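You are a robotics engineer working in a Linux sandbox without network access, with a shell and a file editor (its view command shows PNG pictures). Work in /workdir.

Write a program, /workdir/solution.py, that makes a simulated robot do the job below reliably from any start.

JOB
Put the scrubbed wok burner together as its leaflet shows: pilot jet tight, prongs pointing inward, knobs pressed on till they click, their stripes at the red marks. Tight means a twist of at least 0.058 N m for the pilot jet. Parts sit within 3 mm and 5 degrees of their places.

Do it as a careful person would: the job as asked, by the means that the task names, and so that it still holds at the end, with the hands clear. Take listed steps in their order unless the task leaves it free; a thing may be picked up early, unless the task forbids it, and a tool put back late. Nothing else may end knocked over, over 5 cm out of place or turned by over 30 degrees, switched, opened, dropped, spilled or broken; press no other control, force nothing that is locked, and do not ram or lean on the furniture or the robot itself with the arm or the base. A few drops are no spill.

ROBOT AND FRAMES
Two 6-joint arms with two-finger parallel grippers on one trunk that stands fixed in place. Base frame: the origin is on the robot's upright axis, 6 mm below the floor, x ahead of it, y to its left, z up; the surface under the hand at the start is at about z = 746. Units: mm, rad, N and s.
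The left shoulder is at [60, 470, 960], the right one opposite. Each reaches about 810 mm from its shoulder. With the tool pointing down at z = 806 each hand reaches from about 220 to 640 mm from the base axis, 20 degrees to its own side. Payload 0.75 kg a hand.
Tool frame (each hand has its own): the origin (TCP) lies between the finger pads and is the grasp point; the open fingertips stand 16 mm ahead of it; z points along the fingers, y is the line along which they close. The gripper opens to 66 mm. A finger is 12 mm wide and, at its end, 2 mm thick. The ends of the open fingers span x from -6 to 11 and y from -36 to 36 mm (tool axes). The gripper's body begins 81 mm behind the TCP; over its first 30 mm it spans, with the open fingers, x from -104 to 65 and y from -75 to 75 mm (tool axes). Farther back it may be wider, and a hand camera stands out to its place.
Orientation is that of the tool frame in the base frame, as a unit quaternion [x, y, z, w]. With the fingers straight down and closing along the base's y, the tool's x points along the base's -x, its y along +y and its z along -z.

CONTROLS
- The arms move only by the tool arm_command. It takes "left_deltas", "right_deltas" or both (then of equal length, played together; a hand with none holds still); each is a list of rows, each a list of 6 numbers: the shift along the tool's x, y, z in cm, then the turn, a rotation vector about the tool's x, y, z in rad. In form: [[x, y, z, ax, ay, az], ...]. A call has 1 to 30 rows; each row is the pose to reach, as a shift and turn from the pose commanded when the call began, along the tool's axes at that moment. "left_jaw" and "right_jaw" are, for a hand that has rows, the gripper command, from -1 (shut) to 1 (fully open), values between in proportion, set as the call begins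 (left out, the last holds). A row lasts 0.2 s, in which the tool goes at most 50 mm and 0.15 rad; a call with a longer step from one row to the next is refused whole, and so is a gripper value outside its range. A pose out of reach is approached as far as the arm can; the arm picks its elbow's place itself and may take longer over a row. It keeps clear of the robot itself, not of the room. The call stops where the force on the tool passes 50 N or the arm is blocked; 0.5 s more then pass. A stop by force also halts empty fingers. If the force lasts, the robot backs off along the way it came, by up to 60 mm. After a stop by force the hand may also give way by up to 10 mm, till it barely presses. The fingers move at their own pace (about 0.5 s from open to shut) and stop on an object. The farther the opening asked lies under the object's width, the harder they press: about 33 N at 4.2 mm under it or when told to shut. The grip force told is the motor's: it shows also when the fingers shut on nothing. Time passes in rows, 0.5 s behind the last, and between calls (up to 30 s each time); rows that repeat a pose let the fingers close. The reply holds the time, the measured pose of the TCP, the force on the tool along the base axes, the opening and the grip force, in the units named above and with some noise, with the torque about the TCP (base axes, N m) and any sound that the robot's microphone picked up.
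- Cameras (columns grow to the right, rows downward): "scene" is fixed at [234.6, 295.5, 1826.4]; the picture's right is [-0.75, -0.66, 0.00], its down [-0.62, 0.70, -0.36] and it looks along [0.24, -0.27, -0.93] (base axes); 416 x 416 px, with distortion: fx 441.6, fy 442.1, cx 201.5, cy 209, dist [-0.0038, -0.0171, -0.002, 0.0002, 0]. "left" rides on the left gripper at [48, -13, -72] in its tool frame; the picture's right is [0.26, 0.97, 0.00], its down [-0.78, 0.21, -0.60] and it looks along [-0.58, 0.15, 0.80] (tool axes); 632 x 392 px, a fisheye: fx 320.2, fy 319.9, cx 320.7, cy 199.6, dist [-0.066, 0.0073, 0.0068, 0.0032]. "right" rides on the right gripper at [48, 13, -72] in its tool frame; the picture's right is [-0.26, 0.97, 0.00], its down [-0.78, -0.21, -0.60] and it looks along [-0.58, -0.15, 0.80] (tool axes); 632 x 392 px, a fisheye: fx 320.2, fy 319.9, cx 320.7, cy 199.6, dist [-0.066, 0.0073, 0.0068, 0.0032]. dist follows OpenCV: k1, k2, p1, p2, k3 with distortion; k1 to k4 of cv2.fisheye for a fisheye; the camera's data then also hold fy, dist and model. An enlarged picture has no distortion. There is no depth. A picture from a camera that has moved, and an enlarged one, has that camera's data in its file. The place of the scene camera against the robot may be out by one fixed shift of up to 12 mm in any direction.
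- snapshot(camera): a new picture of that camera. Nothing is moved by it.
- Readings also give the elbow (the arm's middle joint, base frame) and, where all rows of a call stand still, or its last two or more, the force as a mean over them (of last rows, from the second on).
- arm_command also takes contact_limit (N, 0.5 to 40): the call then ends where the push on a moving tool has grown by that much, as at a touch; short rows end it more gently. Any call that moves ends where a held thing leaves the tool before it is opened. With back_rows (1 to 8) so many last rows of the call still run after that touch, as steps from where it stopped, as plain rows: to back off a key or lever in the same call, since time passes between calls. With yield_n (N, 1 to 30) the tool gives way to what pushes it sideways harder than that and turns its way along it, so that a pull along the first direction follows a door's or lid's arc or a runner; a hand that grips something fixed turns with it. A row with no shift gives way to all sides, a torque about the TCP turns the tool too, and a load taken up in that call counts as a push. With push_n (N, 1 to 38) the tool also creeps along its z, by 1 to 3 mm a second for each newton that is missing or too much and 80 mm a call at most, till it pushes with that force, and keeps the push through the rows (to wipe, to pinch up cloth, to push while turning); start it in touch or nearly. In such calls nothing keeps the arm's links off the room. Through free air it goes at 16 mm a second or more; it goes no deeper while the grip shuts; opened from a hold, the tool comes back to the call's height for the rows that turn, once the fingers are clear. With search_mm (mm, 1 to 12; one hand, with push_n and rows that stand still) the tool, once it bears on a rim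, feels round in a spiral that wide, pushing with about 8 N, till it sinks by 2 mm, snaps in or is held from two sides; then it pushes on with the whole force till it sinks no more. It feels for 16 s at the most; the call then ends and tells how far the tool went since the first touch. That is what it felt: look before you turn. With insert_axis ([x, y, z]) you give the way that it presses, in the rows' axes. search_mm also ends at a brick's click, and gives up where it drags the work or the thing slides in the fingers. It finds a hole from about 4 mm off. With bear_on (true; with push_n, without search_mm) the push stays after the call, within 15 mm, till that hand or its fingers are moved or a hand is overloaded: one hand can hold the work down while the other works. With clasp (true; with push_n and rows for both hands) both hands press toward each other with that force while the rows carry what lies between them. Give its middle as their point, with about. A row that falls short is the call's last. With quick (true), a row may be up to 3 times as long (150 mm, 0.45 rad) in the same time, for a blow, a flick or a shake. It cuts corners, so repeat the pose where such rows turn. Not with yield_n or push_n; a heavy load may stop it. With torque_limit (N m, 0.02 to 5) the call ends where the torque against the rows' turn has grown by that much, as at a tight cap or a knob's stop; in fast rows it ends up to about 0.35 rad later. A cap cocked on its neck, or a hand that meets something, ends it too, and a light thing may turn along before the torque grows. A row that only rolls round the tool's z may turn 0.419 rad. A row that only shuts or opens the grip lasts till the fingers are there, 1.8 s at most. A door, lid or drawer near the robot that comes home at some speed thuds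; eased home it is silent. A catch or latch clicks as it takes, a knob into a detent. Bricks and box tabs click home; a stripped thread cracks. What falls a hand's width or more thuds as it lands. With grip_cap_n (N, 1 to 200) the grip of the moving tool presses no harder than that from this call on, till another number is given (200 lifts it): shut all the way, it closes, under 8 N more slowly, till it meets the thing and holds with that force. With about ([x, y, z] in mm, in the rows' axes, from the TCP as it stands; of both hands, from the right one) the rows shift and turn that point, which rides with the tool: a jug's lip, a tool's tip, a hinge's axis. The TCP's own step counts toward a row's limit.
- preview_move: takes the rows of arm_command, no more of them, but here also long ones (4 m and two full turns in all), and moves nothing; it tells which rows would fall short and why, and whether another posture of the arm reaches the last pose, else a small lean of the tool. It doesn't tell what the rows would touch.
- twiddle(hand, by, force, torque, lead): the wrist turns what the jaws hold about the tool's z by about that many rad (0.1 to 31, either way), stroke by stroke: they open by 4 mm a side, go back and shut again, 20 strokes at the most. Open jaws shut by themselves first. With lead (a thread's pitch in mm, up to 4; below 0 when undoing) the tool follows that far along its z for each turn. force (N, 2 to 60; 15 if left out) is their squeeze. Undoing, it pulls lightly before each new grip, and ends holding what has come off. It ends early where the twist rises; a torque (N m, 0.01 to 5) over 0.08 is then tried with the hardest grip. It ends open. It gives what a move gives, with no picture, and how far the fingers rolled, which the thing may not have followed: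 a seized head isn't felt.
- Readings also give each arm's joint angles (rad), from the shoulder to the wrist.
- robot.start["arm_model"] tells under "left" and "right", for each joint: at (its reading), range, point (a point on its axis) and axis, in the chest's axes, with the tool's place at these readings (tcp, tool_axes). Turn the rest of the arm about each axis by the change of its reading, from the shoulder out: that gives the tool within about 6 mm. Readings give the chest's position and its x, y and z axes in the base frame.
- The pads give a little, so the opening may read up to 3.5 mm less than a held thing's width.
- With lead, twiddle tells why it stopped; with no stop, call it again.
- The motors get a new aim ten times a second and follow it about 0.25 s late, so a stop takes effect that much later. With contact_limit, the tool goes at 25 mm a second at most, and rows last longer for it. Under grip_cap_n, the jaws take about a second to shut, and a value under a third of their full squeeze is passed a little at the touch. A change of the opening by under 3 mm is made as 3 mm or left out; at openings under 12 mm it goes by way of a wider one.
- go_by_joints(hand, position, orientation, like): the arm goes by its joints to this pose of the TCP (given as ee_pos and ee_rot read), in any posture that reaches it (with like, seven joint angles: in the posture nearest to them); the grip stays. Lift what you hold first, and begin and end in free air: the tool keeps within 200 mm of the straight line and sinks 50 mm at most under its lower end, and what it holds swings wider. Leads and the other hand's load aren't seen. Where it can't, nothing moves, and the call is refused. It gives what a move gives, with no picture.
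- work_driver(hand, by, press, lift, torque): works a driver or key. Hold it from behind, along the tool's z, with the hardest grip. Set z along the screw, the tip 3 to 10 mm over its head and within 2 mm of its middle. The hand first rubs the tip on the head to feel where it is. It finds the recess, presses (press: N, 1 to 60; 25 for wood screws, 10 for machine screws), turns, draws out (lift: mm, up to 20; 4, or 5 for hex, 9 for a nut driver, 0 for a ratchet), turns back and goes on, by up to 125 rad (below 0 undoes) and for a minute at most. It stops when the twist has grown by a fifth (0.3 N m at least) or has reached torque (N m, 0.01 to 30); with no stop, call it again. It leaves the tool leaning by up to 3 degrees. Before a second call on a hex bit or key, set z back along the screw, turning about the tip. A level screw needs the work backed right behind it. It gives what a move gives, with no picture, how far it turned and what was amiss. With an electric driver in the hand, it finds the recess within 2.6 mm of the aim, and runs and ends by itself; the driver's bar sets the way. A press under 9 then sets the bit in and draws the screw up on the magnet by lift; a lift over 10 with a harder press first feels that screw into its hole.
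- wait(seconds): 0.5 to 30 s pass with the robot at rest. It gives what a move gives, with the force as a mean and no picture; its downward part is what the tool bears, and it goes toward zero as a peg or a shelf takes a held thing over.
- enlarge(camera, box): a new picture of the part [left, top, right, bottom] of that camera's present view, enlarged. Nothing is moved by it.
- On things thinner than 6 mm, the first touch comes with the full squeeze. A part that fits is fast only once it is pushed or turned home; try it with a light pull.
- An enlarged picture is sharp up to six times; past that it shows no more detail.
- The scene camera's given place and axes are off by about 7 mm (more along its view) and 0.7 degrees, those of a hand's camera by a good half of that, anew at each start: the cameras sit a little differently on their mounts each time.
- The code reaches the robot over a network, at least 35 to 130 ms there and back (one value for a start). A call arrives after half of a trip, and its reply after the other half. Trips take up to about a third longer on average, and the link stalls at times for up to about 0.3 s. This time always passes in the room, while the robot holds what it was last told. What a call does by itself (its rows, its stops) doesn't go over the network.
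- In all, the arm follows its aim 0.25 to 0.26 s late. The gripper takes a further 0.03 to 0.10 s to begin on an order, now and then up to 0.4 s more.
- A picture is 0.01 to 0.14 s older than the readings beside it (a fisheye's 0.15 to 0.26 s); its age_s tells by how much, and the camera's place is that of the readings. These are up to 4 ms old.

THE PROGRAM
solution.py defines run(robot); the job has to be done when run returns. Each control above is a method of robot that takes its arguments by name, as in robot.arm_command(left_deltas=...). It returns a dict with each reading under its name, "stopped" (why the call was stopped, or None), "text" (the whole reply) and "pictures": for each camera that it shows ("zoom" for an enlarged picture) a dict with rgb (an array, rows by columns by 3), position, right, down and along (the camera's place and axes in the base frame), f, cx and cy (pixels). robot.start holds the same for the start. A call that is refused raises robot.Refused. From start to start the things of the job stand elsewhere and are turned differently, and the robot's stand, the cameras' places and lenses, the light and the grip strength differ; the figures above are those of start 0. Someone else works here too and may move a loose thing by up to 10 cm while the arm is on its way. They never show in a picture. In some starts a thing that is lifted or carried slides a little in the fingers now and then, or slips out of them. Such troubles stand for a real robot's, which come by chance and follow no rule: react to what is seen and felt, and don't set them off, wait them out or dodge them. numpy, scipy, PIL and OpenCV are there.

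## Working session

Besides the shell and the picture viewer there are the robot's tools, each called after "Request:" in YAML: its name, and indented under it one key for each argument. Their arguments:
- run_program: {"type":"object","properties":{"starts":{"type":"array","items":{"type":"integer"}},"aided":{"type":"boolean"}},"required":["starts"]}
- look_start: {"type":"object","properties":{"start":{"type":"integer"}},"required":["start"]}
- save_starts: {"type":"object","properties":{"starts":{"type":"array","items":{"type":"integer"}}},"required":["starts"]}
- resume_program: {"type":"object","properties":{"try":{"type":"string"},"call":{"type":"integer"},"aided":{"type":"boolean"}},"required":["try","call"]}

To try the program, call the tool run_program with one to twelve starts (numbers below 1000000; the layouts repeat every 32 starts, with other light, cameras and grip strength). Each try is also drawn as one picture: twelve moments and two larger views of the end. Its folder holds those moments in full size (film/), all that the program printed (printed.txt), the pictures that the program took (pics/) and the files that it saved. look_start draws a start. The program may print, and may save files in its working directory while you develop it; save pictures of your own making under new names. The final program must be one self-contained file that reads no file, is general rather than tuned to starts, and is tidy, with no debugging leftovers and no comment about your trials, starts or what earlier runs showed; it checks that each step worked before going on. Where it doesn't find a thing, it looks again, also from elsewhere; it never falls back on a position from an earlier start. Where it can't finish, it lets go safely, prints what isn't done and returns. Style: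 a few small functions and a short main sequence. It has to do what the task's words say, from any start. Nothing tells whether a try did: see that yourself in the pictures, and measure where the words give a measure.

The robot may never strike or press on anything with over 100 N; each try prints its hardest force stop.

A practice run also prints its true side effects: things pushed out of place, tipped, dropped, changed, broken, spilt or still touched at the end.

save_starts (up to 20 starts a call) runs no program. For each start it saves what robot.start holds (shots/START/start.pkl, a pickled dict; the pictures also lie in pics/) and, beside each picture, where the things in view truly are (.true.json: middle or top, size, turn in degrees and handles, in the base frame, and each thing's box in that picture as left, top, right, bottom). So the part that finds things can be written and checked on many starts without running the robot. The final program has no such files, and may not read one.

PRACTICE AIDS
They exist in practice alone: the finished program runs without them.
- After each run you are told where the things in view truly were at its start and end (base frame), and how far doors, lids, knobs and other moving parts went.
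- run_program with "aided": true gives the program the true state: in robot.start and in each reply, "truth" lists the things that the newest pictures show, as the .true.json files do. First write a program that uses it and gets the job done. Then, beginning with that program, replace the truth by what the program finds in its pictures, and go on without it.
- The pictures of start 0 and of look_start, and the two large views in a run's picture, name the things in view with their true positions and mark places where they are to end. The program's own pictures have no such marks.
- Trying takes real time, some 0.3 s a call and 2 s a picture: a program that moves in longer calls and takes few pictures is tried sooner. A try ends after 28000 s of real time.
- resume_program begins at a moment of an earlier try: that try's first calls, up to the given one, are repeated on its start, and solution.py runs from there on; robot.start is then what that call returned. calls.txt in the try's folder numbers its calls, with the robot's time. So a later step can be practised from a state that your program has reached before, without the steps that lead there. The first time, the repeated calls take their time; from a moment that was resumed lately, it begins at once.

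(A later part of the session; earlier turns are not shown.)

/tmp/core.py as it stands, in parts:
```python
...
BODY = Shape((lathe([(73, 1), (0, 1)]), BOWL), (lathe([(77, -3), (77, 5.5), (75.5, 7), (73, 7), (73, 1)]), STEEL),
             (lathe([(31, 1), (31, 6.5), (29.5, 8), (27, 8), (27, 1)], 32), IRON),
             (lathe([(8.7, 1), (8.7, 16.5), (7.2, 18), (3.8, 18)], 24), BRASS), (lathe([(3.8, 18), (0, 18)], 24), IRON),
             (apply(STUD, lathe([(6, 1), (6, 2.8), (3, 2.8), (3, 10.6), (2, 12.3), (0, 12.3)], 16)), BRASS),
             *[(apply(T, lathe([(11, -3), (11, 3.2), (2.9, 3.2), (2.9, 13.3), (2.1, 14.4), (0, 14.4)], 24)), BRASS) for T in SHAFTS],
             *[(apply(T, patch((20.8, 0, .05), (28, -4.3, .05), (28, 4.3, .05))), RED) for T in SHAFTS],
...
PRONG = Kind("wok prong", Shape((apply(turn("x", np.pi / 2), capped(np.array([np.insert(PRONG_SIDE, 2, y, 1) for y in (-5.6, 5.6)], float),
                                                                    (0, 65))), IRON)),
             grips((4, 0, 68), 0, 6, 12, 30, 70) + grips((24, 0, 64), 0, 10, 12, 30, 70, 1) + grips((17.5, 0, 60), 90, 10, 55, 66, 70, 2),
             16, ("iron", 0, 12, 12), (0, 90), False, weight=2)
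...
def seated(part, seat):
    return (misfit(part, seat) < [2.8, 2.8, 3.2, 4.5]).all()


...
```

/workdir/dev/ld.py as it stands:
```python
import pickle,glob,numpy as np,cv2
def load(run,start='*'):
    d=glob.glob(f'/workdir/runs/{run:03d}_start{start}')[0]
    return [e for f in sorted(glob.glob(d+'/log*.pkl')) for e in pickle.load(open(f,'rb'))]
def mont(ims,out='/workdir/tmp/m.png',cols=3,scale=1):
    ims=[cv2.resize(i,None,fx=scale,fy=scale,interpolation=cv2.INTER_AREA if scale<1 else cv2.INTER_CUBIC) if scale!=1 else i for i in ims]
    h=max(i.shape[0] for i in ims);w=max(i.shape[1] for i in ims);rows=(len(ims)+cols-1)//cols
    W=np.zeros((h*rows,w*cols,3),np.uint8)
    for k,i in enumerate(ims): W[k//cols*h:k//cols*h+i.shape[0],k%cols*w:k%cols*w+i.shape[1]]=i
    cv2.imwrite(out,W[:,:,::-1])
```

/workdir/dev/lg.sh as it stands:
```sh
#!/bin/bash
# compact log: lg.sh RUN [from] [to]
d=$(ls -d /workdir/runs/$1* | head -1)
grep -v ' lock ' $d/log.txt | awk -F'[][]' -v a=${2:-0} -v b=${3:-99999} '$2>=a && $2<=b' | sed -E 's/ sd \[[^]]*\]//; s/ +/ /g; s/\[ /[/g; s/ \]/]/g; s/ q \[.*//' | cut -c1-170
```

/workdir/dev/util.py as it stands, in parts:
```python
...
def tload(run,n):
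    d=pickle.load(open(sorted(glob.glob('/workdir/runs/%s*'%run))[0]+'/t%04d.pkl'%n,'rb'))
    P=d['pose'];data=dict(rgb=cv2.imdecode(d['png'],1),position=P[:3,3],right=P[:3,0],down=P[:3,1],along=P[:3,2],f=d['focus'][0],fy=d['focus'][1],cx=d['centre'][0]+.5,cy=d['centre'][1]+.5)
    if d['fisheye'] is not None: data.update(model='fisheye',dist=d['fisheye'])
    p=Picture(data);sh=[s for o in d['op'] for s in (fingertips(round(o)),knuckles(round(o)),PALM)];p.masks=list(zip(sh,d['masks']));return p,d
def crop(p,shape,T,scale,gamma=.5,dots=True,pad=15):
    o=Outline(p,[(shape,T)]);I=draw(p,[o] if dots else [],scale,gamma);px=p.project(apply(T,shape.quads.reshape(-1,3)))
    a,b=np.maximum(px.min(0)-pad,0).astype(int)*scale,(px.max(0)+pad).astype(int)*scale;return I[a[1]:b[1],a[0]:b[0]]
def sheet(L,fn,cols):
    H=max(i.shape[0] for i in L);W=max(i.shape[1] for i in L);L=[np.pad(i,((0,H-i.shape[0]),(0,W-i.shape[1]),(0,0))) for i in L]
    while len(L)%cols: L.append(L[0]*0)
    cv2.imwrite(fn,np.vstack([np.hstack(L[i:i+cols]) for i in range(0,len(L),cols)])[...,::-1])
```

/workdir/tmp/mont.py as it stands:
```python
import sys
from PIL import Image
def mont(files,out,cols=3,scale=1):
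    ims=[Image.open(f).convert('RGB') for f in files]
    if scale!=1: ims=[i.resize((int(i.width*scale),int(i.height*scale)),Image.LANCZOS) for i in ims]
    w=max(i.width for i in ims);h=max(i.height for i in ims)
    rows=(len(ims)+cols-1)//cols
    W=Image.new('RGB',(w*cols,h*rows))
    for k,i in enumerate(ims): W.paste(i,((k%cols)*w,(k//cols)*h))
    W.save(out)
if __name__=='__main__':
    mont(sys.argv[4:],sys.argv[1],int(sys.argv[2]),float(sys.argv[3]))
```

```bash
cd /workdir/dev && cat > br.sh <<'EOF'
#!/bin/bash
# brief log
/workdir/dev/lg.sh $1 $2 $3 | grep -E 'STEP|\] pick|MISHAP|!!|insert n|twist|seated.*True|feel' | sed -E 's/ w [0-9]+ op [0-9.]+//; s/ n=[0-9]+//' | awk '/twist/{printf "%s ",$3;next}/STEP/{next}/feel/{printf "F%s ",$5;next}/pick/{printf "\n"}{printf "%s ",$0}END{print ""}' | cut -c1-900
EOF
chmod +x br.sh; grep -h heard ../runs/031*/log.txt; ./br.sh 031_start7; ./br.sh 031_start12; for s in 7 12; do grep ' lock ' ../runs/031_start$s/log.txt | awk 'NR%8==1' | sed -E 's/ sd.*//; s/ +/ /g' | tr '\n' ' '; echo; done
```

```text
[58] pick pilot jet right slant 50 up cost 5.1 last [-64. 0. 6.] time 106.5 real 156 F6.1 [89] insert False [0.8 4.8 0.4 0.] F1.1 [101] insert True [0.5 0.4 0.6 0.] [104] seated True [0.1 -0.5 0.2 0.] -0.05 0.04 0.01 0.06 0.05 0.01 0.07 0.05 0.40 0.39 
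[158] pick inner burner right slant 10 up cost 3.6 stand [-260. -160. -57.] time 308.9 real 486 
[190] pick inner burner left slant 30 up cost 0.8 last [0. 0. -0.] time 347.6 real 529 F-0.6 [226] insert True [2.9 0.9 3.2 0.] [232] seated True [1.4 0.4 0.8 0.] 
[235] pick flame crown right slant 20 up cost 3.8 stand [-260. 80. -57.] time 418.0 real 618 
[268] pick flame crown left slant 30 up cost 0.7 last [0. 0. 32.8] time 469.7 real 676 F6.9 [295] insert False [1. 6.9 1. 0.] F9.1 [305] insert False [1.4 7.1 0.7 0.] F8.3 [325] insert True [2.4 2.2 1.1 0.] [328] seated True [0.2 0.6 0.3 0.] 
[331] pick burner ring right slant 45 up cost 3.9 last [0. -0. 0.] time 545.9 real 799 [349] !! stopped in row 4 (right hand): the arm was blocked; the commanded pose is now the measured one ['stopped in row 4 (right hand): the arm was blocked; the commande [350] MISHAP the right arm was stopped 
[360] pick burner ring right slant 45 up cost 2.9 last [0. 0. 0.] time 591.6 real 897 [391] insert True [1.3 5.5 0.9 0.] [399] seated True [1.7 -0.6 1.2 0.] 
[414] pick flame ring right slant 45 up cost 4.6 last [-0. 0. 26.] time 669.8 real 997 [440] insert True [1.3 3.8 0.6 0.] [443] seated True [1.2 -0. 0.9 0.] 
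[446] pick wind guard left slant 20 up cost 0.0 last [0. 0. 0.] time 710.6 real 1062 F4.7 [480] insert True [2.2 -1.8 0.7 0.] [483] seated True [1.4 -0.4 0.7 0.] 
[486] pick wok prong left slant 40 up cost 5.0 last [71.4 71.4 0.] time 765.5 real 1139 F0.7 [522] insert True [3.8 1. 1.7 0.1] [525] seated True [1.9 0.3 1.6 0.2] 
[528] pick wok prong left slant 50 down cost 11.5 last [71.4 -71.4 0.] time 824.0 real 1229 F5.8 [561] insert False [2. 17.1 6.3 0.1] F6.1 [569] insert False [4.1 17.5 6.9 0.4] F9.0 [581] insert False [4.4 15.5 9.2 0.5] F0.1 [598] insert True [3. 2.6 5.1 0.3] [606] seated True [1. 1. 3.1 2.1] 
[609] pick wok prong left slant 5 down cost 0.5 last [-71.4 71.4 -0.] time 925.0 real 1405 F0.3 [645] insert True [1.3 0.2 0.6 0.] [648] seated True [1. 0.4 0.2 0.3] 
[651] pick wok prong left slant 30 up cost 4.9 last [-71.4 -71.4 0.] time 970.7 real 1478 F10.2 [685] insert False [5.4 20.5 1.5 0.8] F6.1 [698] insert False [3. 19.8 0.5 0.3] F7.5 [716] insert False [5.5 19.3 1.2 0.2] F4.3 [733] insert False [3.9 15.2 1.4 0.] F5.5 [746] insert False [1.3 15.2 0.6 0.3] F6.9 [760] insert False [2.2 17. 0.9 0.3] F4.9 [772] insert False [3.7 15.2 1. 0.3] [772] MISHAP the wok prong does not go in [817] MISHAP the wok prong is not to be found 
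[835] pick wok prong right slant 30 up cost 4.3 last [-71.4 -71.4 0.] time 1342.4 real 2054 [838] MISHAP the wok prong is no longer there [875] MISHAP the wok prong is not to be found [915] MISHAP the wok prong is not to be found 
[922] pick wok prong right slant 30 up cost 4.2 last [-71.4 -71.4 0.] time 1713.9 real 2602 [925] MISHAP the wok prong is no longer there [962] MISHAP the wok prong is not to be found [1002] MISHAP the wok prong is not to be found [1006] MISHAP the wok prong cannot be put in 

[60] pick pilot jet right slant 60 up cost 4.9 last [-64. -0. 6.] time 105.4 real 159 [63] MISHAP the pilot jet is no longer there 
[85] pick pilot jet right slant 65 up cost 4.7 last [-64. -0. 6.] time 152.9 real 217 F1.6 [113] insert True [1.7 0.3 2.7 0.] [116] seated True [1. -1.2 3.1 0.] 0.11 0.03 0.02 0.01 0.01 0.06 0.00 0.07 0.31 0.37 
[175] pick inner burner right slant 45 up cost 3.0 last [-0. -0. 0.] time 332.2 real 500 F1.5 [205] insert True [0.5 1.1 1.8 0.] [211] seated True [1.5 0.4 1.1 0.] 
[214] pick flame crown right slant 10 up cost 3.1 stand [-260. -160. -57.] time 384.1 real 569 
[246] pick flame crown left slant 20 up cost 0.3 last [0. -0. 32.8] time 429.8 real 622 F0.8 [278] insert True [1.1 0.8 0.2 0.] [281] seated True [0.5 0.5 0.5 0.] 
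[284] pick burner ring right slant 40 up cost 1.9 last [0. 0. -0.] time 485.8 real 694 [316] insert True [0.6 3.2 3.5 0.] [319] seated True [1.4 0.8 1.7 0.] 
[322] pick flame ring right slant 45 up cost 4.9 last [0. 0. 26.] time 535.8 real 780 [352] insert True [1.7 1.8 1.1 0.] [355] seated True [1.4 0.4 1.1 0.] 
[358] pick wind guard left slant 10 up cost -0.2 last [0. 0. -0.] time 586.4 real 865 F-0.4 [391] insert True [1.4 -1.8 1.2 0.] [394] seated True [0.5 -0.8 0.8 0.] 
[397] pick wok prong left slant 30 up cost 2.7 last [71.4 71.4 0.] time 640.4 real 950 F5.4 [427] insert False [2.8 18.7 1.8 0.4] F4.7 [440] insert False [6.1 19.2 5.3 0.6] F7.7 [456] insert False [2.8 16.2 1. 0.6] F-0.3 [473] insert True [0.6 0.5 0.5 0.1] 
[479] pick wok prong left slant 30 up cost 2.8 last [71.4 71.4 0.] time 734.8 real 1125 F7.0 [512] insert False [3.7 19.3 1.9 0.8] F5.9 [523] insert False [2.9 20.1 2. 0.3] F5.0 [540] insert False [5.2 17.1 3.1 0.8] F0.2 [559] insert True [0.1 0.8 1.7 0.9] [562] seated True [1.5 0.2 1.4 0.6] 
[565] pick wok prong left slant 45 up cost 5.2 last [71.4 -71.4 0.] time 823.0 real 1312 F6.4 [596] insert False [3.3 15.3 1.4 0.4] F0.8 [612] insert True [3.5 2.2 1.1 0.1] 
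[618] pick wok prong right slant 45 down cost 8.2 last [71.4 -71.4 0.] time 884.5 real 1430 F1.2 [651] insert False [2.4 15.2 3.5 1.1] F9.3 [662] insert False [2.9 14.8 2.6 1.4] F6.0 [676] insert False [1.4 16.1 3.2 0.4] F1.6 [687] insert False [0.6 9.4 10.5 1.5] F10.8 [698] insert False [5.2 0.9 10. 0.4] F9.5 [714] insert False [7.1 17.2 2.6 0.9] F6.1 [729] insert False [10. 31.3 1.2 2.6] [729] MISHAP the wok prong does not go in [771] MISHAP the wok prong is not to be found [823] MISHAP the wok prong is not to be found [896] MISHAP the wok prong is not to be found [970] MISHAP the wok prong is not to be found [1013] MISHAP the wok prong is not to be found [1075] MISHAP the wok prong is not to be found [1079] MISHAP the wok prong cannot be put in 
[77] lock 0.84 [ 0.2 -0.9 0.2 -0.4 0.2 -0.2] [232] lock 0.78 [-1.4 -0.5 0. 0. -0. -0.2] [325] lock 0.77 [-0.7 -0.4 0.5 0.1 -0.2 -0.4] [443] lock 0.75 [-1. 0.6 0.1 -0.1 -0. -0.1] [561] lock 0.00 [0. 0. 0. 0. 0. 0.] [584] lock 0.71 [-0.1 1.4 1. 0.3 0.1 -0.1] [674] lock 0.74 [-0.4 -0.1 0.6 -0.1 0.4 -0.4] [718] lock 0.72 [-0.6 -0.3 0.5 0. 0.3 -0.4] [748] lock 0.75 [-0.6 -0.1 0.6 0. 0.4 -0.4] [784] lock 0.65 [-0.5 0.8 -0.3 -0.1 -0.2 0. ] 
[104] lock 0.72 [-0.3 -0.7 -1.7 -0.2 0.4 -0.2] [278] lock 0.81 [ 0.5 -0.7 0. -0.2 0.5 -0.2] [377] lock 0.67 [-1. -0.1 -0.3 0. 0.1 -0.1] [445] lock 0.54 [ 0.8 1.1 1.3 0.1 -0. -0.2] [479] lock 0.73 [-0.5 2. -1. 0.1 -0.4 -0.1] [526] lock 0.54 [-0.1 1.1 1.5 0.2 -0.1 -0.1] [585] lock 0.39 [-0.1 -0.5 0.3 -0.1 0. 0.1] [639] lock 0.59 [ 2.6 3.1 1.8 0.3 -0.2 0. ] [678] lock 0.72 [ 0.3 0.2 0.6 0.2 -0. -0.2] [700] lock 0.00 [0. 0. 0. 0. 0. 0.] [738] lock 0.40 [-0.2 0.4 0.2 0. -0.1 -0. ] 
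```

```bash
cd /workdir/dev && ./lg.sh 031_start12 397 562 | cut -c1-150; cd ../runs/031_start12; python ../../tmp/mont.py /tmp/m.png 3 0.7 o0416.jpg o0427.jpg o0440.jpg o0445.jpg o0456.jpg o0476.jpg 2>&1 | tail -1; ls o04[0-2]*
```

```text
[397] track wok prong 0.85 moved [-0.9 -0.9 -0.6 -0.3 -0.1 -0.3] at [-146.9 177.5 -45.6] t0.3 truth[0.4 0.8 0.6] t0
[397] seated n=0 False [242.7 -45.6 0.3 134.7]
[397] pick wok prong left slant 30 up w 55 op 65.7 cost 2.7 last [71.4 71.4 0.] time 640.4 real 950
[400] track wok prong 0.91 moved [-0.5 0.3 0.7 0.2 1.7 0.4] at [-148.5 177.8 -44.4] t1.7 truth[0.9 0.5 -0.1] t0
[408] lower n=6 False F 1.5/0.5 [-0.1 0.7 0.7] [0.1 0.2 0.3]
[410] jaws n=1 0 54.6 32.5
[412] track wok prong 0.76 moved [-0.7 0.1 1.8 0.1 0. -0.2] at [-148.9 177.1 -17.2] t1.8 truth[1.2 0.1 -2.2] t0
[412] place wok prong left slant 30 up w 55 op 54.6 cost 2.7 last [71.4 71.4 0.] time 656.0 real 969
[416] track wok prong 0.63 moved [0.6 0.2 0.2 1.9 -1.7 0.5] at [73.7 72.9 56.1] t2.5 truth[-1.7 -0.9 -2.3] t2
[424] lower n=6 True F 2.8/-1.9 [-0.8 0.4 0.3] [0.1 0.1 -0.]
[425] feel n=1 False F 5.4 [72. 70.5 18.8]
[427] track wok prong 0.55 moved [-0.8 -0.6 0.5 -1.1 1.5 -0.1] at [70.2 68.9 18.7] t1.8 truth[-1. 0.3 -2.2] t4
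[427] insert n=12 False [2.8 18.7 1.8 0.4]
[429] track wok prong 0.58 moved [-1.8 0.5 -1.2 -0.8 6.1 0.7] at [65.5 71.7 27.8] t6.5 truth[0.5 -0.5 -2.] t2
[437] lower n=6 True F 2.4/-1.5 [0.2 0.7 -1.9] [0. -0.1 0.1]
[438] feel n=1 False F 4.7 [71.8 71.3 16.6]
[440] track wok prong 0.54 moved [1.1 -0.6 0.4 0.4 -5. -0.7] at [77.3 69.9 19.2] t5.3 truth[0.5 0.4 -1.9] t5
[440] insert n=13 False [6.1 19.2 5.3 0.6]
[442] track wok prong 0.59 moved [-1.8 0. -0.9 -0. 4.7 0.9] at [65.4 71.7 32.9] t4.6 truth[2. 0.9 -0.7] t1
[445] track wok prong 0.46 moved [1.1 0.2 -0.7 1.4 -2.8 -0.4] at [68.6 72.9 33.] t2.2 truth[0.9 0.7 0.] t1
[451] lower n=4 False F -0.4/-0.8 [0.9 -0.1 0.2] [-0.1 -0.1 0.]
[453] feel n=2 False F 7.7 [72.7 69.7 16.2]
[455] track wok prong 0.59 moved [-0. -0.6 0.5 -1.1 0.7 -0.6] at [72.3 68.7 16.2] t1.5 truth[0.5 1.6 -0.6] t1
[456] track wok prong 0.69 moved [0.5 0.1 -0.4 0.7 -0.9 0.2] at [73.4 69.4 16.2] t1.0 truth[0.1 1.5 -0.2] t1
[456] insert n=16 False [2.8 16.2 1. 0.6]
[458] track wok prong 0.64 moved [-1. -0.2 0.3 -1.3 1.9 -0.3] at [68.1 72.1 32.2] t2.5 truth[1.1 1.3 -0.9] t1
[459] track wok prong 0.71 moved [0.9 0.4 -0.2 1.4 -1.9 0.2] at [70.3 73.6 32.7] t0.2 truth[0.2 0.9 -0.7] t1
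[464] lower n=4 False F -0.8/-0.7 [0.4 0.7 0.2] [0.2 0.4 -0.1]
[466] feel n=2 True F -0.3 [70.8 72.3 10.1]
[470] lower n=4 True F 2.8/-0.7 [0.3 0.4 3.5] [0.1 0.1 0.1]
[472] track wok prong 0.57 moved [-0.6 -0.3 0.3 -1. 1.9 0.3] at [69.3 71.1 0.3] t2.1 truth[1. 1. -0.8] t0
[473] track wok prong 0.63 moved [0.6 0.2 -0.3 0.8 -1.6 0.1] at [71.1 71.9 0.5] t0.5 truth[0.4 0.7 -0.5] t0
[473] insert n=17 True [0.6 0.5 0.5 0.1]
[476] track wok prong 0.66 moved [-2.2 -1.1 0.2 2.9 -1.9 -0.] at [70.5 72.3 1.3] t3.4 truth[-0.3 -0. -1.2] t4
[476] seated n=0 False [1.3 1.3 3.4 0.1]
[479] track wok prong 0.78 moved [0. -0.3 -1.2 -0. -0.9 -0.4] at [71.3 71.9 0.3] t3.9 truth[-0.3 0.3 0.] t4
[479] seated n=0 False [0.5 0.3 3.9 0.5]
[479] pick wok prong left slant 30 up w 55 op 64.5 cost 2.8 last [71.4 71.4 0.] time 734.8 real 1125
[482] track wok prong 0.65 moved [-0.7 0.4 0.1 1.3 1. 1.] at [69.7 73.4 0.5] t4.5 truth[0.3 -0.1 -0.1] t4
[491] lower n=7 False F -0.1/-0.7 [0.4 -0.9 -1.4] [-0.4 -0.1 0.1]
[493] jaws n=1 0 54.9 32.9
[495] track wok prong 0.68 moved [-0.6 -1.6 2. 0.3 -1.4 0.7] at [69.2 73.1 56.1] t5.4 truth[0.3 0.7 -2.3] t5
[495] place wok prong left slant 30 up w 55 op 54.9 cost 2.8 last [71.4 71.4 0.] time 753.7 real 1150
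[498] track wok prong 0.71 moved [-0.7 1. 0.8 1.6 1.3 0.7] at [69.7 74.1 58.4] t2.0 truth[2. -0.3 -3.3] t2
[508] lower n=8 False F 0.1/-0.1 [0.8 0.7 0.3] [0.3 -0.1 0.1]
[510] feel n=2 False F 7.0 [73.9 70.9 18.8]
[512] track wok prong 0.55 moved [0.7 0.4 0. 0.5 -1.2 -0.4] at [75.1 71.3 19.3] t1.9 truth[0.4 -0.8 -2.9] t3
[512] insert n=15 False [3.7 19.3 1.9 0.8]
[514] track wok prong 0.65 moved [1.1 1.4 0.8 0. 0.4 0.1] at [69.3 75.5 32.6] t0.8 truth[-1. -1.9 -3.7] t2
[520] lower n=5 True F 4.1/-1.0 [1.2 -1.2 1.4] [0.1 -0.3 -0.6]
[521] feel n=1 False F 5.9 [72.9 70.2 19.9]
[523] track wok prong 0.55 moved [-0.8 -0.4 0.5 -1.4 1. -0.2] at [71.9 68.5 20.1] t2.0 truth[-0.5 -1.3 -3.7] t3
[523] insert n=11 False [2.9 20.1 2. 0.3]
[525] track wok prong 0.58 moved [-0.4 0.3 -1.8 1.4 3.1 0.8] at [68.3 74.9 27.4] t3.7 truth[0.9 -2.2 -2.8] t2
[526] track wok prong 0.63 moved [1.5 0.9 -2.1 2.1 -3.9 -0.5] at [72.7 77.2 26.5] t3.4 truth[-0.6 -3.2 -0.6] t2
[532] lower n=4 False F -1.7/-2.1 [0.1 0.3 0.1] [0.2 0. -0.4]
[535] feel n=3 False F 5.0 [73.7 70.6 17.4]
[537] track wok prong 0.56 moved [-0.5 -1.4 1.3 -1.3 -1.2 -0.3] at [74.4 68. 18.8] t2.8 truth[0.2 -0.9 -1.7] t5
[540] track wok prong 0.67 moved [0.1 -0.3 -1.5 -0.5 0.1 -0.4] at [74.4 67.2 17.1] t3.1 truth[0.1 -0.6 -0.2] t5
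[540] insert n=17 False [5.2 17.1 3.1 0.8]
[542] track wok prong 0.60 moved [0.4 0.2 1.4 0.9 -0.5 0.5] at [70.8 72.5 35.7] t1.0 truth[-0.7 -1.4 -1.4] t3
[543] track wok prong 0.70 moved [-0.1 -0.5 -2. -1.3 0.6 -0.5] at [70.4 71. 33.3] t0.4 truth[-0.5 -0.9 0.6] t3
[550] lower n=6 False F -1.8/-0.9 [-0.7 0.3 -1.] [0.2 0.4 -0.1]
[552] feel n=2 True F 0.2 [70.8 74.4 8.5]
[556] lower n=4 True F 7.4/-0.9 [0.6 2.4 3.2] [-0.2 -0. -0.3]
[558] track wok prong 0.50 moved [-1.2 -0.9 1.8 -1.1 0.7 -0.4] at [70.5 71.9 1.7] t1.5 truth[0. 0.4 -1.1] t2
[559] track wok prong 0.63 moved [0.4 -0.4 -1. -0.3 -0.6 -0.2] at [71.4 71.3 0.8] t1.7 truth[-0.4 0.8 -0.1] t2
[559] insert n=19 True [0.1 0.8 1.7 0.9]
[562] track wok prong 0.68 moved [-0.5 0.5 0.4 0.7 1.2 -0.6] at [70.2 72.3 0.2] t1.4 truth[-0.1 0.5 -0.4] t0
[562] seated n=0 True [1.5 0.2 1.4 0.6]
[562] KEPT
[562] STEP wok prong
o0400.jpg
o0412.jpg
o0416.jpg
o0427.jpg
o0429.jpg
```

View /tmp/m.png

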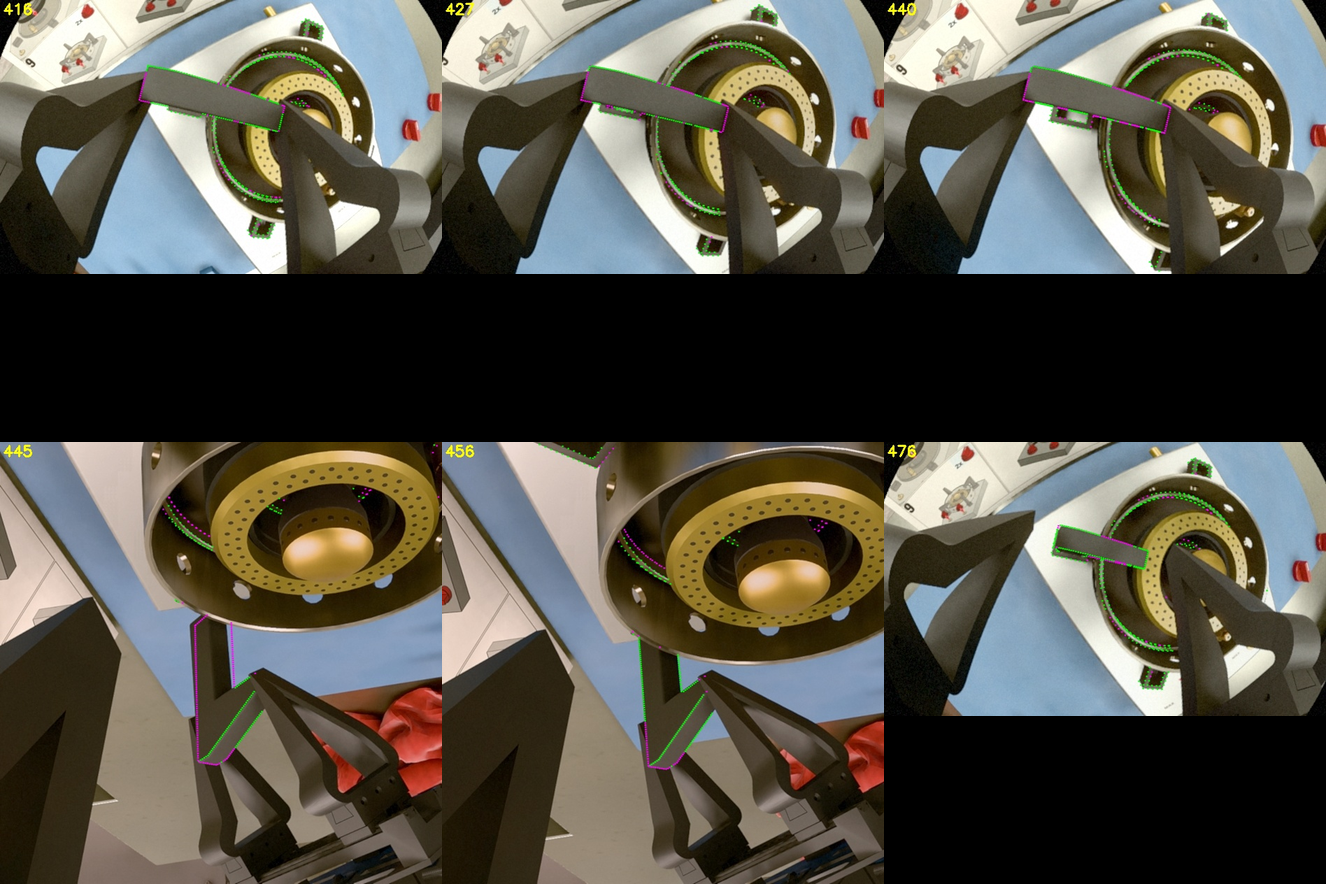

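```bash
cd /workdir/dev && ./lg.sh 031_start7 651 790 | cut -c1-150 | grep -v -E 'jaws' | head -48
```

```text
[651] track wok prong 0.88 moved [0.1 0.6 0.1 0.6 0. 0.] at [-145.9 335.5 -44.8] t0.6 truth[0.6 -1.2 -0.1] t0
[651] seated n=0 False [413.7 -44.8 0.6 45.]
[651] pick wok prong left slant 30 up w 55 op 65.9 cost 4.9 last [-71.4 -71.4 0.] time 970.7 real 1478
[654] track wok prong 0.92 moved [0.4 0.1 -0.1 -0.1 0.9 -0.1] at [-146.2 335.6 -44.7] t1.0 truth[0.2 -1.3 -0.] t0
[663] lower n=7 False F 0.7/1.9 [0.9 0.4 0.4] [0.1 -0.2 0.4]
[667] track wok prong 0.82 moved [1.5 2.4 1.9 5. 1.8 -2.2] at [-140.4 342.4 -12.6] t6.3 truth[-1.1 -3.1 -2.5] t1
[667] place wok prong left slant 35 up w 55 op 54.5 cost 4.9 last [-71.4 -71.4 0.] time 987.8 real 1499
[674] track wok prong 0.61 moved [0.5 0.6 0.3 0.4 -0.7 0.3] at [-68.6 -71.1 61.9] t1.2 truth[2. -2.9 -3.3] t6
[682] lower n=7 True F 7.5/-1.4 [1.1 -3.3 1.7] [-0.5 -0.5 0.1]
[683] feel n=1 False F 10.2 [-70.2 -76. 20.3]
[685] track wok prong 0.55 moved [0.9 0.7 0.2 0.5 -0.4 0.2] at [-68.3 -75.8 20.5] t1.5 truth[1.5 -4.2 -3.6] t7
[685] insert n=12 False [5.4 20.5 1.5 0.8]
[687] track wok prong 0.58 moved [0.4 0.9 0.4 1.6 -1.5 0.2] at [-69.3 -71.1 37.7] t2.9 truth[0.2 -4.5 -3.5] t5
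[695] lower n=6 True F 4.5/-1.0 [-0.2 -2. 0.9] [0.1 0.1 -0.1]
[696] feel n=1 False F 6.1 [-71. -74.2 19.6]
[698] track wok prong 0.56 moved [0.2 -0.1 0.1 0.3 0.1 -0.] at [-70.3 -74.2 19.8] t0.5 truth[-0.3 -4.9 -3.8] t6
[698] insert n=13 False [3. 19.8 0.5 0.3]
[700] track wok prong 0.54 moved [0.1 0.1 -1. 0.7 -0.7 -0.1] at [-68.2 -71.4 35.4] t1.6 truth[0.4 -5.1 -2.9] t5
[703] track wok prong 0.34 moved [1.2 0.4 -1.3 1.6 -1.6 -0.1] at [-65.8 -69.8 33.6] t3.9 truth[-0.9 -5.5 -0.7] t5
[711] lower n=6 False F 0.5/-2.2 [-0.2 0.1 -0.2] [0.4 -0. 0.2]
[713] feel n=2 False F 7.5 [-67.7 -75.5 18.6]
[715] track wok prong 0.57 moved [0.3 0.1 0.5 -0.2 0.1 0.3] at [-67.4 -75.3 19.3] t1.2 truth[-0. -4.9 -3.1] t7
[716] track wok prong 0.29 moved [0.8 -1.1 -0.5 -1.8 -1.5 0.5] at [-65.5 -77.7 18.9] t3.5 truth[-0.8 -3.8 -2.6] t7
[716] insert n=18 False [5.5 19.3 1.2 0.2]
[718] track wok prong 0.55 moved [0. 0.3 -0.1 1.5 -1.3 0.1] at [-68.6 -70.1 36.5] t2.4 truth[-0.9 -5.6 -3.2] t5
[719] track wok prong 0.53 moved [0.5 -0.9 -2.8 -1.2 0.4 -0.3] at [-68.5 -71.8 34.] t1.3 truth[-0.4 -4.8 0.6] t5
[728] lower n=8 False F 2.2/-1.0 [0.3 -0.6 -3.] [0.7 -0.1 0.1]
[730] feel n=2 False F 4.3 [-69.6 -71.9 15.5]
[732] track wok prong 0.50 moved [-1.2 -0.5 1. -1.1 1.3 -0.2] at [-70.6 -74.7 17.1] t1.3 truth[0.8 -4.4 -1.7] t6
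[733] track wok prong 0.56 moved [0.8 -0.1 -1.7 0. -0.7 -0.1] at [-69.3 -74.7 15.2] t1.4 truth[-0. -4.3 -0.1] t6
[733] insert n=17 False [3.9 15.2 1.4 0.]
[735] track wok prong 0.61 moved [-0.8 0.3 2.1 0.4 0.6 0.4] at [-71.2 -69.5 36.7] t1.1 truth[0.4 -5. -1.8] t4
[736] track wok prong 0.55 moved [0.4 -0.5 -1.5 -0.8 0.4 -0.1] at [-71.1 -70.5 35.4] t0.9 truth[0. -4.5 0.7] t4
[742] lower n=5 False F -0.5/-1.5 [0.7 -0.2 0.3] [0.1 0.2 -0.1]
[743] feel n=1 False F 5.5 [-71.5 -73.5 16.]
[745] track wok prong 0.57 moved [-0.5 0.5 1.3 -0.2 0.4 0.1] at [-72.6 -72.6 17.5] t0.8 truth[0.6 -4.7 -1.2] t5
[746] track wok prong 0.55 moved [0.9 -0.1 -2. 0.3 -1.3 -0.] at [-70.8 -72.6 15.2] t0.6 truth[-0.3 -4.5 0.7] t5
[746] insert n=13 False [1.3 15.2 0.6 0.3]
[748] track wok prong 0.63 moved [-0.7 0.3 2.2 0.9 0.4 0.] at [-70.7 -70. 38.2] t1.3 truth[0.2 -4.2 -2.4] t4
[749] track wok prong 0.58 moved [0.1 -0.9 -2.7 -1.1 0.5 0.] at [-70.9 -71.6 35.8] t0.6 truth[0.1 -3.3 0.3] t4
[755] lower n=5 False F -0.6/-1.2 [-1.2 -0.1 -0.7] [0.8 0.4 -0.2]
[757] feel n=2 False F 6.9 [-69.5 -72. 14.9]
[759] track wok prong 0.53 moved [-0.8 0.4 0.8 2.4 -0.7 0.1] at [-68.8 -69.9 16.8] t2.6 truth[1.7 -3.8 0.6] t4
[760] track wok prong 0.35 moved [0.3 -0.8 -0.6 -2.4 1.3 -0.2] at [-69.4 -72.3 17.] t0.9 truth[1.3 -3. 1.1] t4
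[760] insert n=14 False [2.2 17. 0.9 0.3]
[762] track wok prong 0.60 moved [-0. 1.2 0.8 3.4 -1.9 0.3] at [-68.6 -68.6 38.4] t4.1 truth[0.8 -4.2 -0.6] t5
[763] track wok prong 0.51 moved [-0.3 -1.1 -1. -2.9 2.2 -0.3] at [-70.5 -71.8 38.5] t0.5 truth[1.1 -3.1 0.4] t5
[768] lower n=4 False F -0.3/-1.7 [-0.8 -0. -0.7] [0.2 0.3 0.5]
```

```bash
cd /workdir/dev
cat > /tmp/a.py <<'EOF'
from util import *
L=[]
for run,n,sc in (('031_start7',651,3),('031_start7',749,2),('031_start12',459,2),('031_start12',416,3)):
    p,d=tload(run,n);L.append(crop(p,PRONG.shape,d['result'][1],sc,.5,False))
sheet(L,'/tmp/m.png',4)
EOF
PYTHONPATH=. python /tmp/a.py
```

```text
Traceback (most recent call last):
  File "/tmp/a.py", line 1, in <module>
    from util import *
  File "/workdir/dev/util.py", line 3, in <module>
    from core import *
  File "/tmp/core.py", line 5, in <module>
    import cv2
ModuleNotFoundError: No module named 'cv2'
```

View /tmp/m.png

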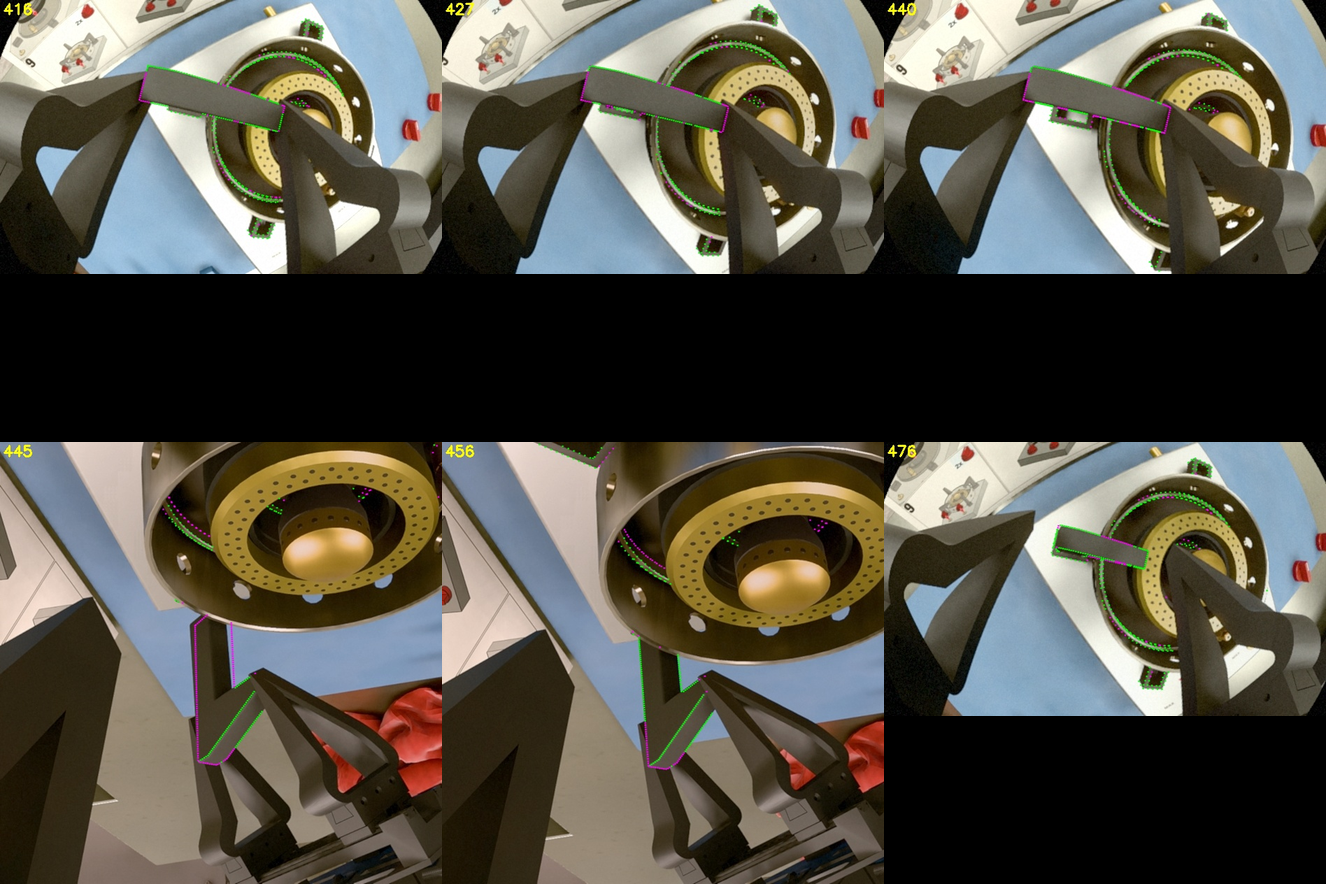

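```bash
cd /workdir/dev && cp /tmp/a.py a.py && python a.py
```

```text
(no output)
```

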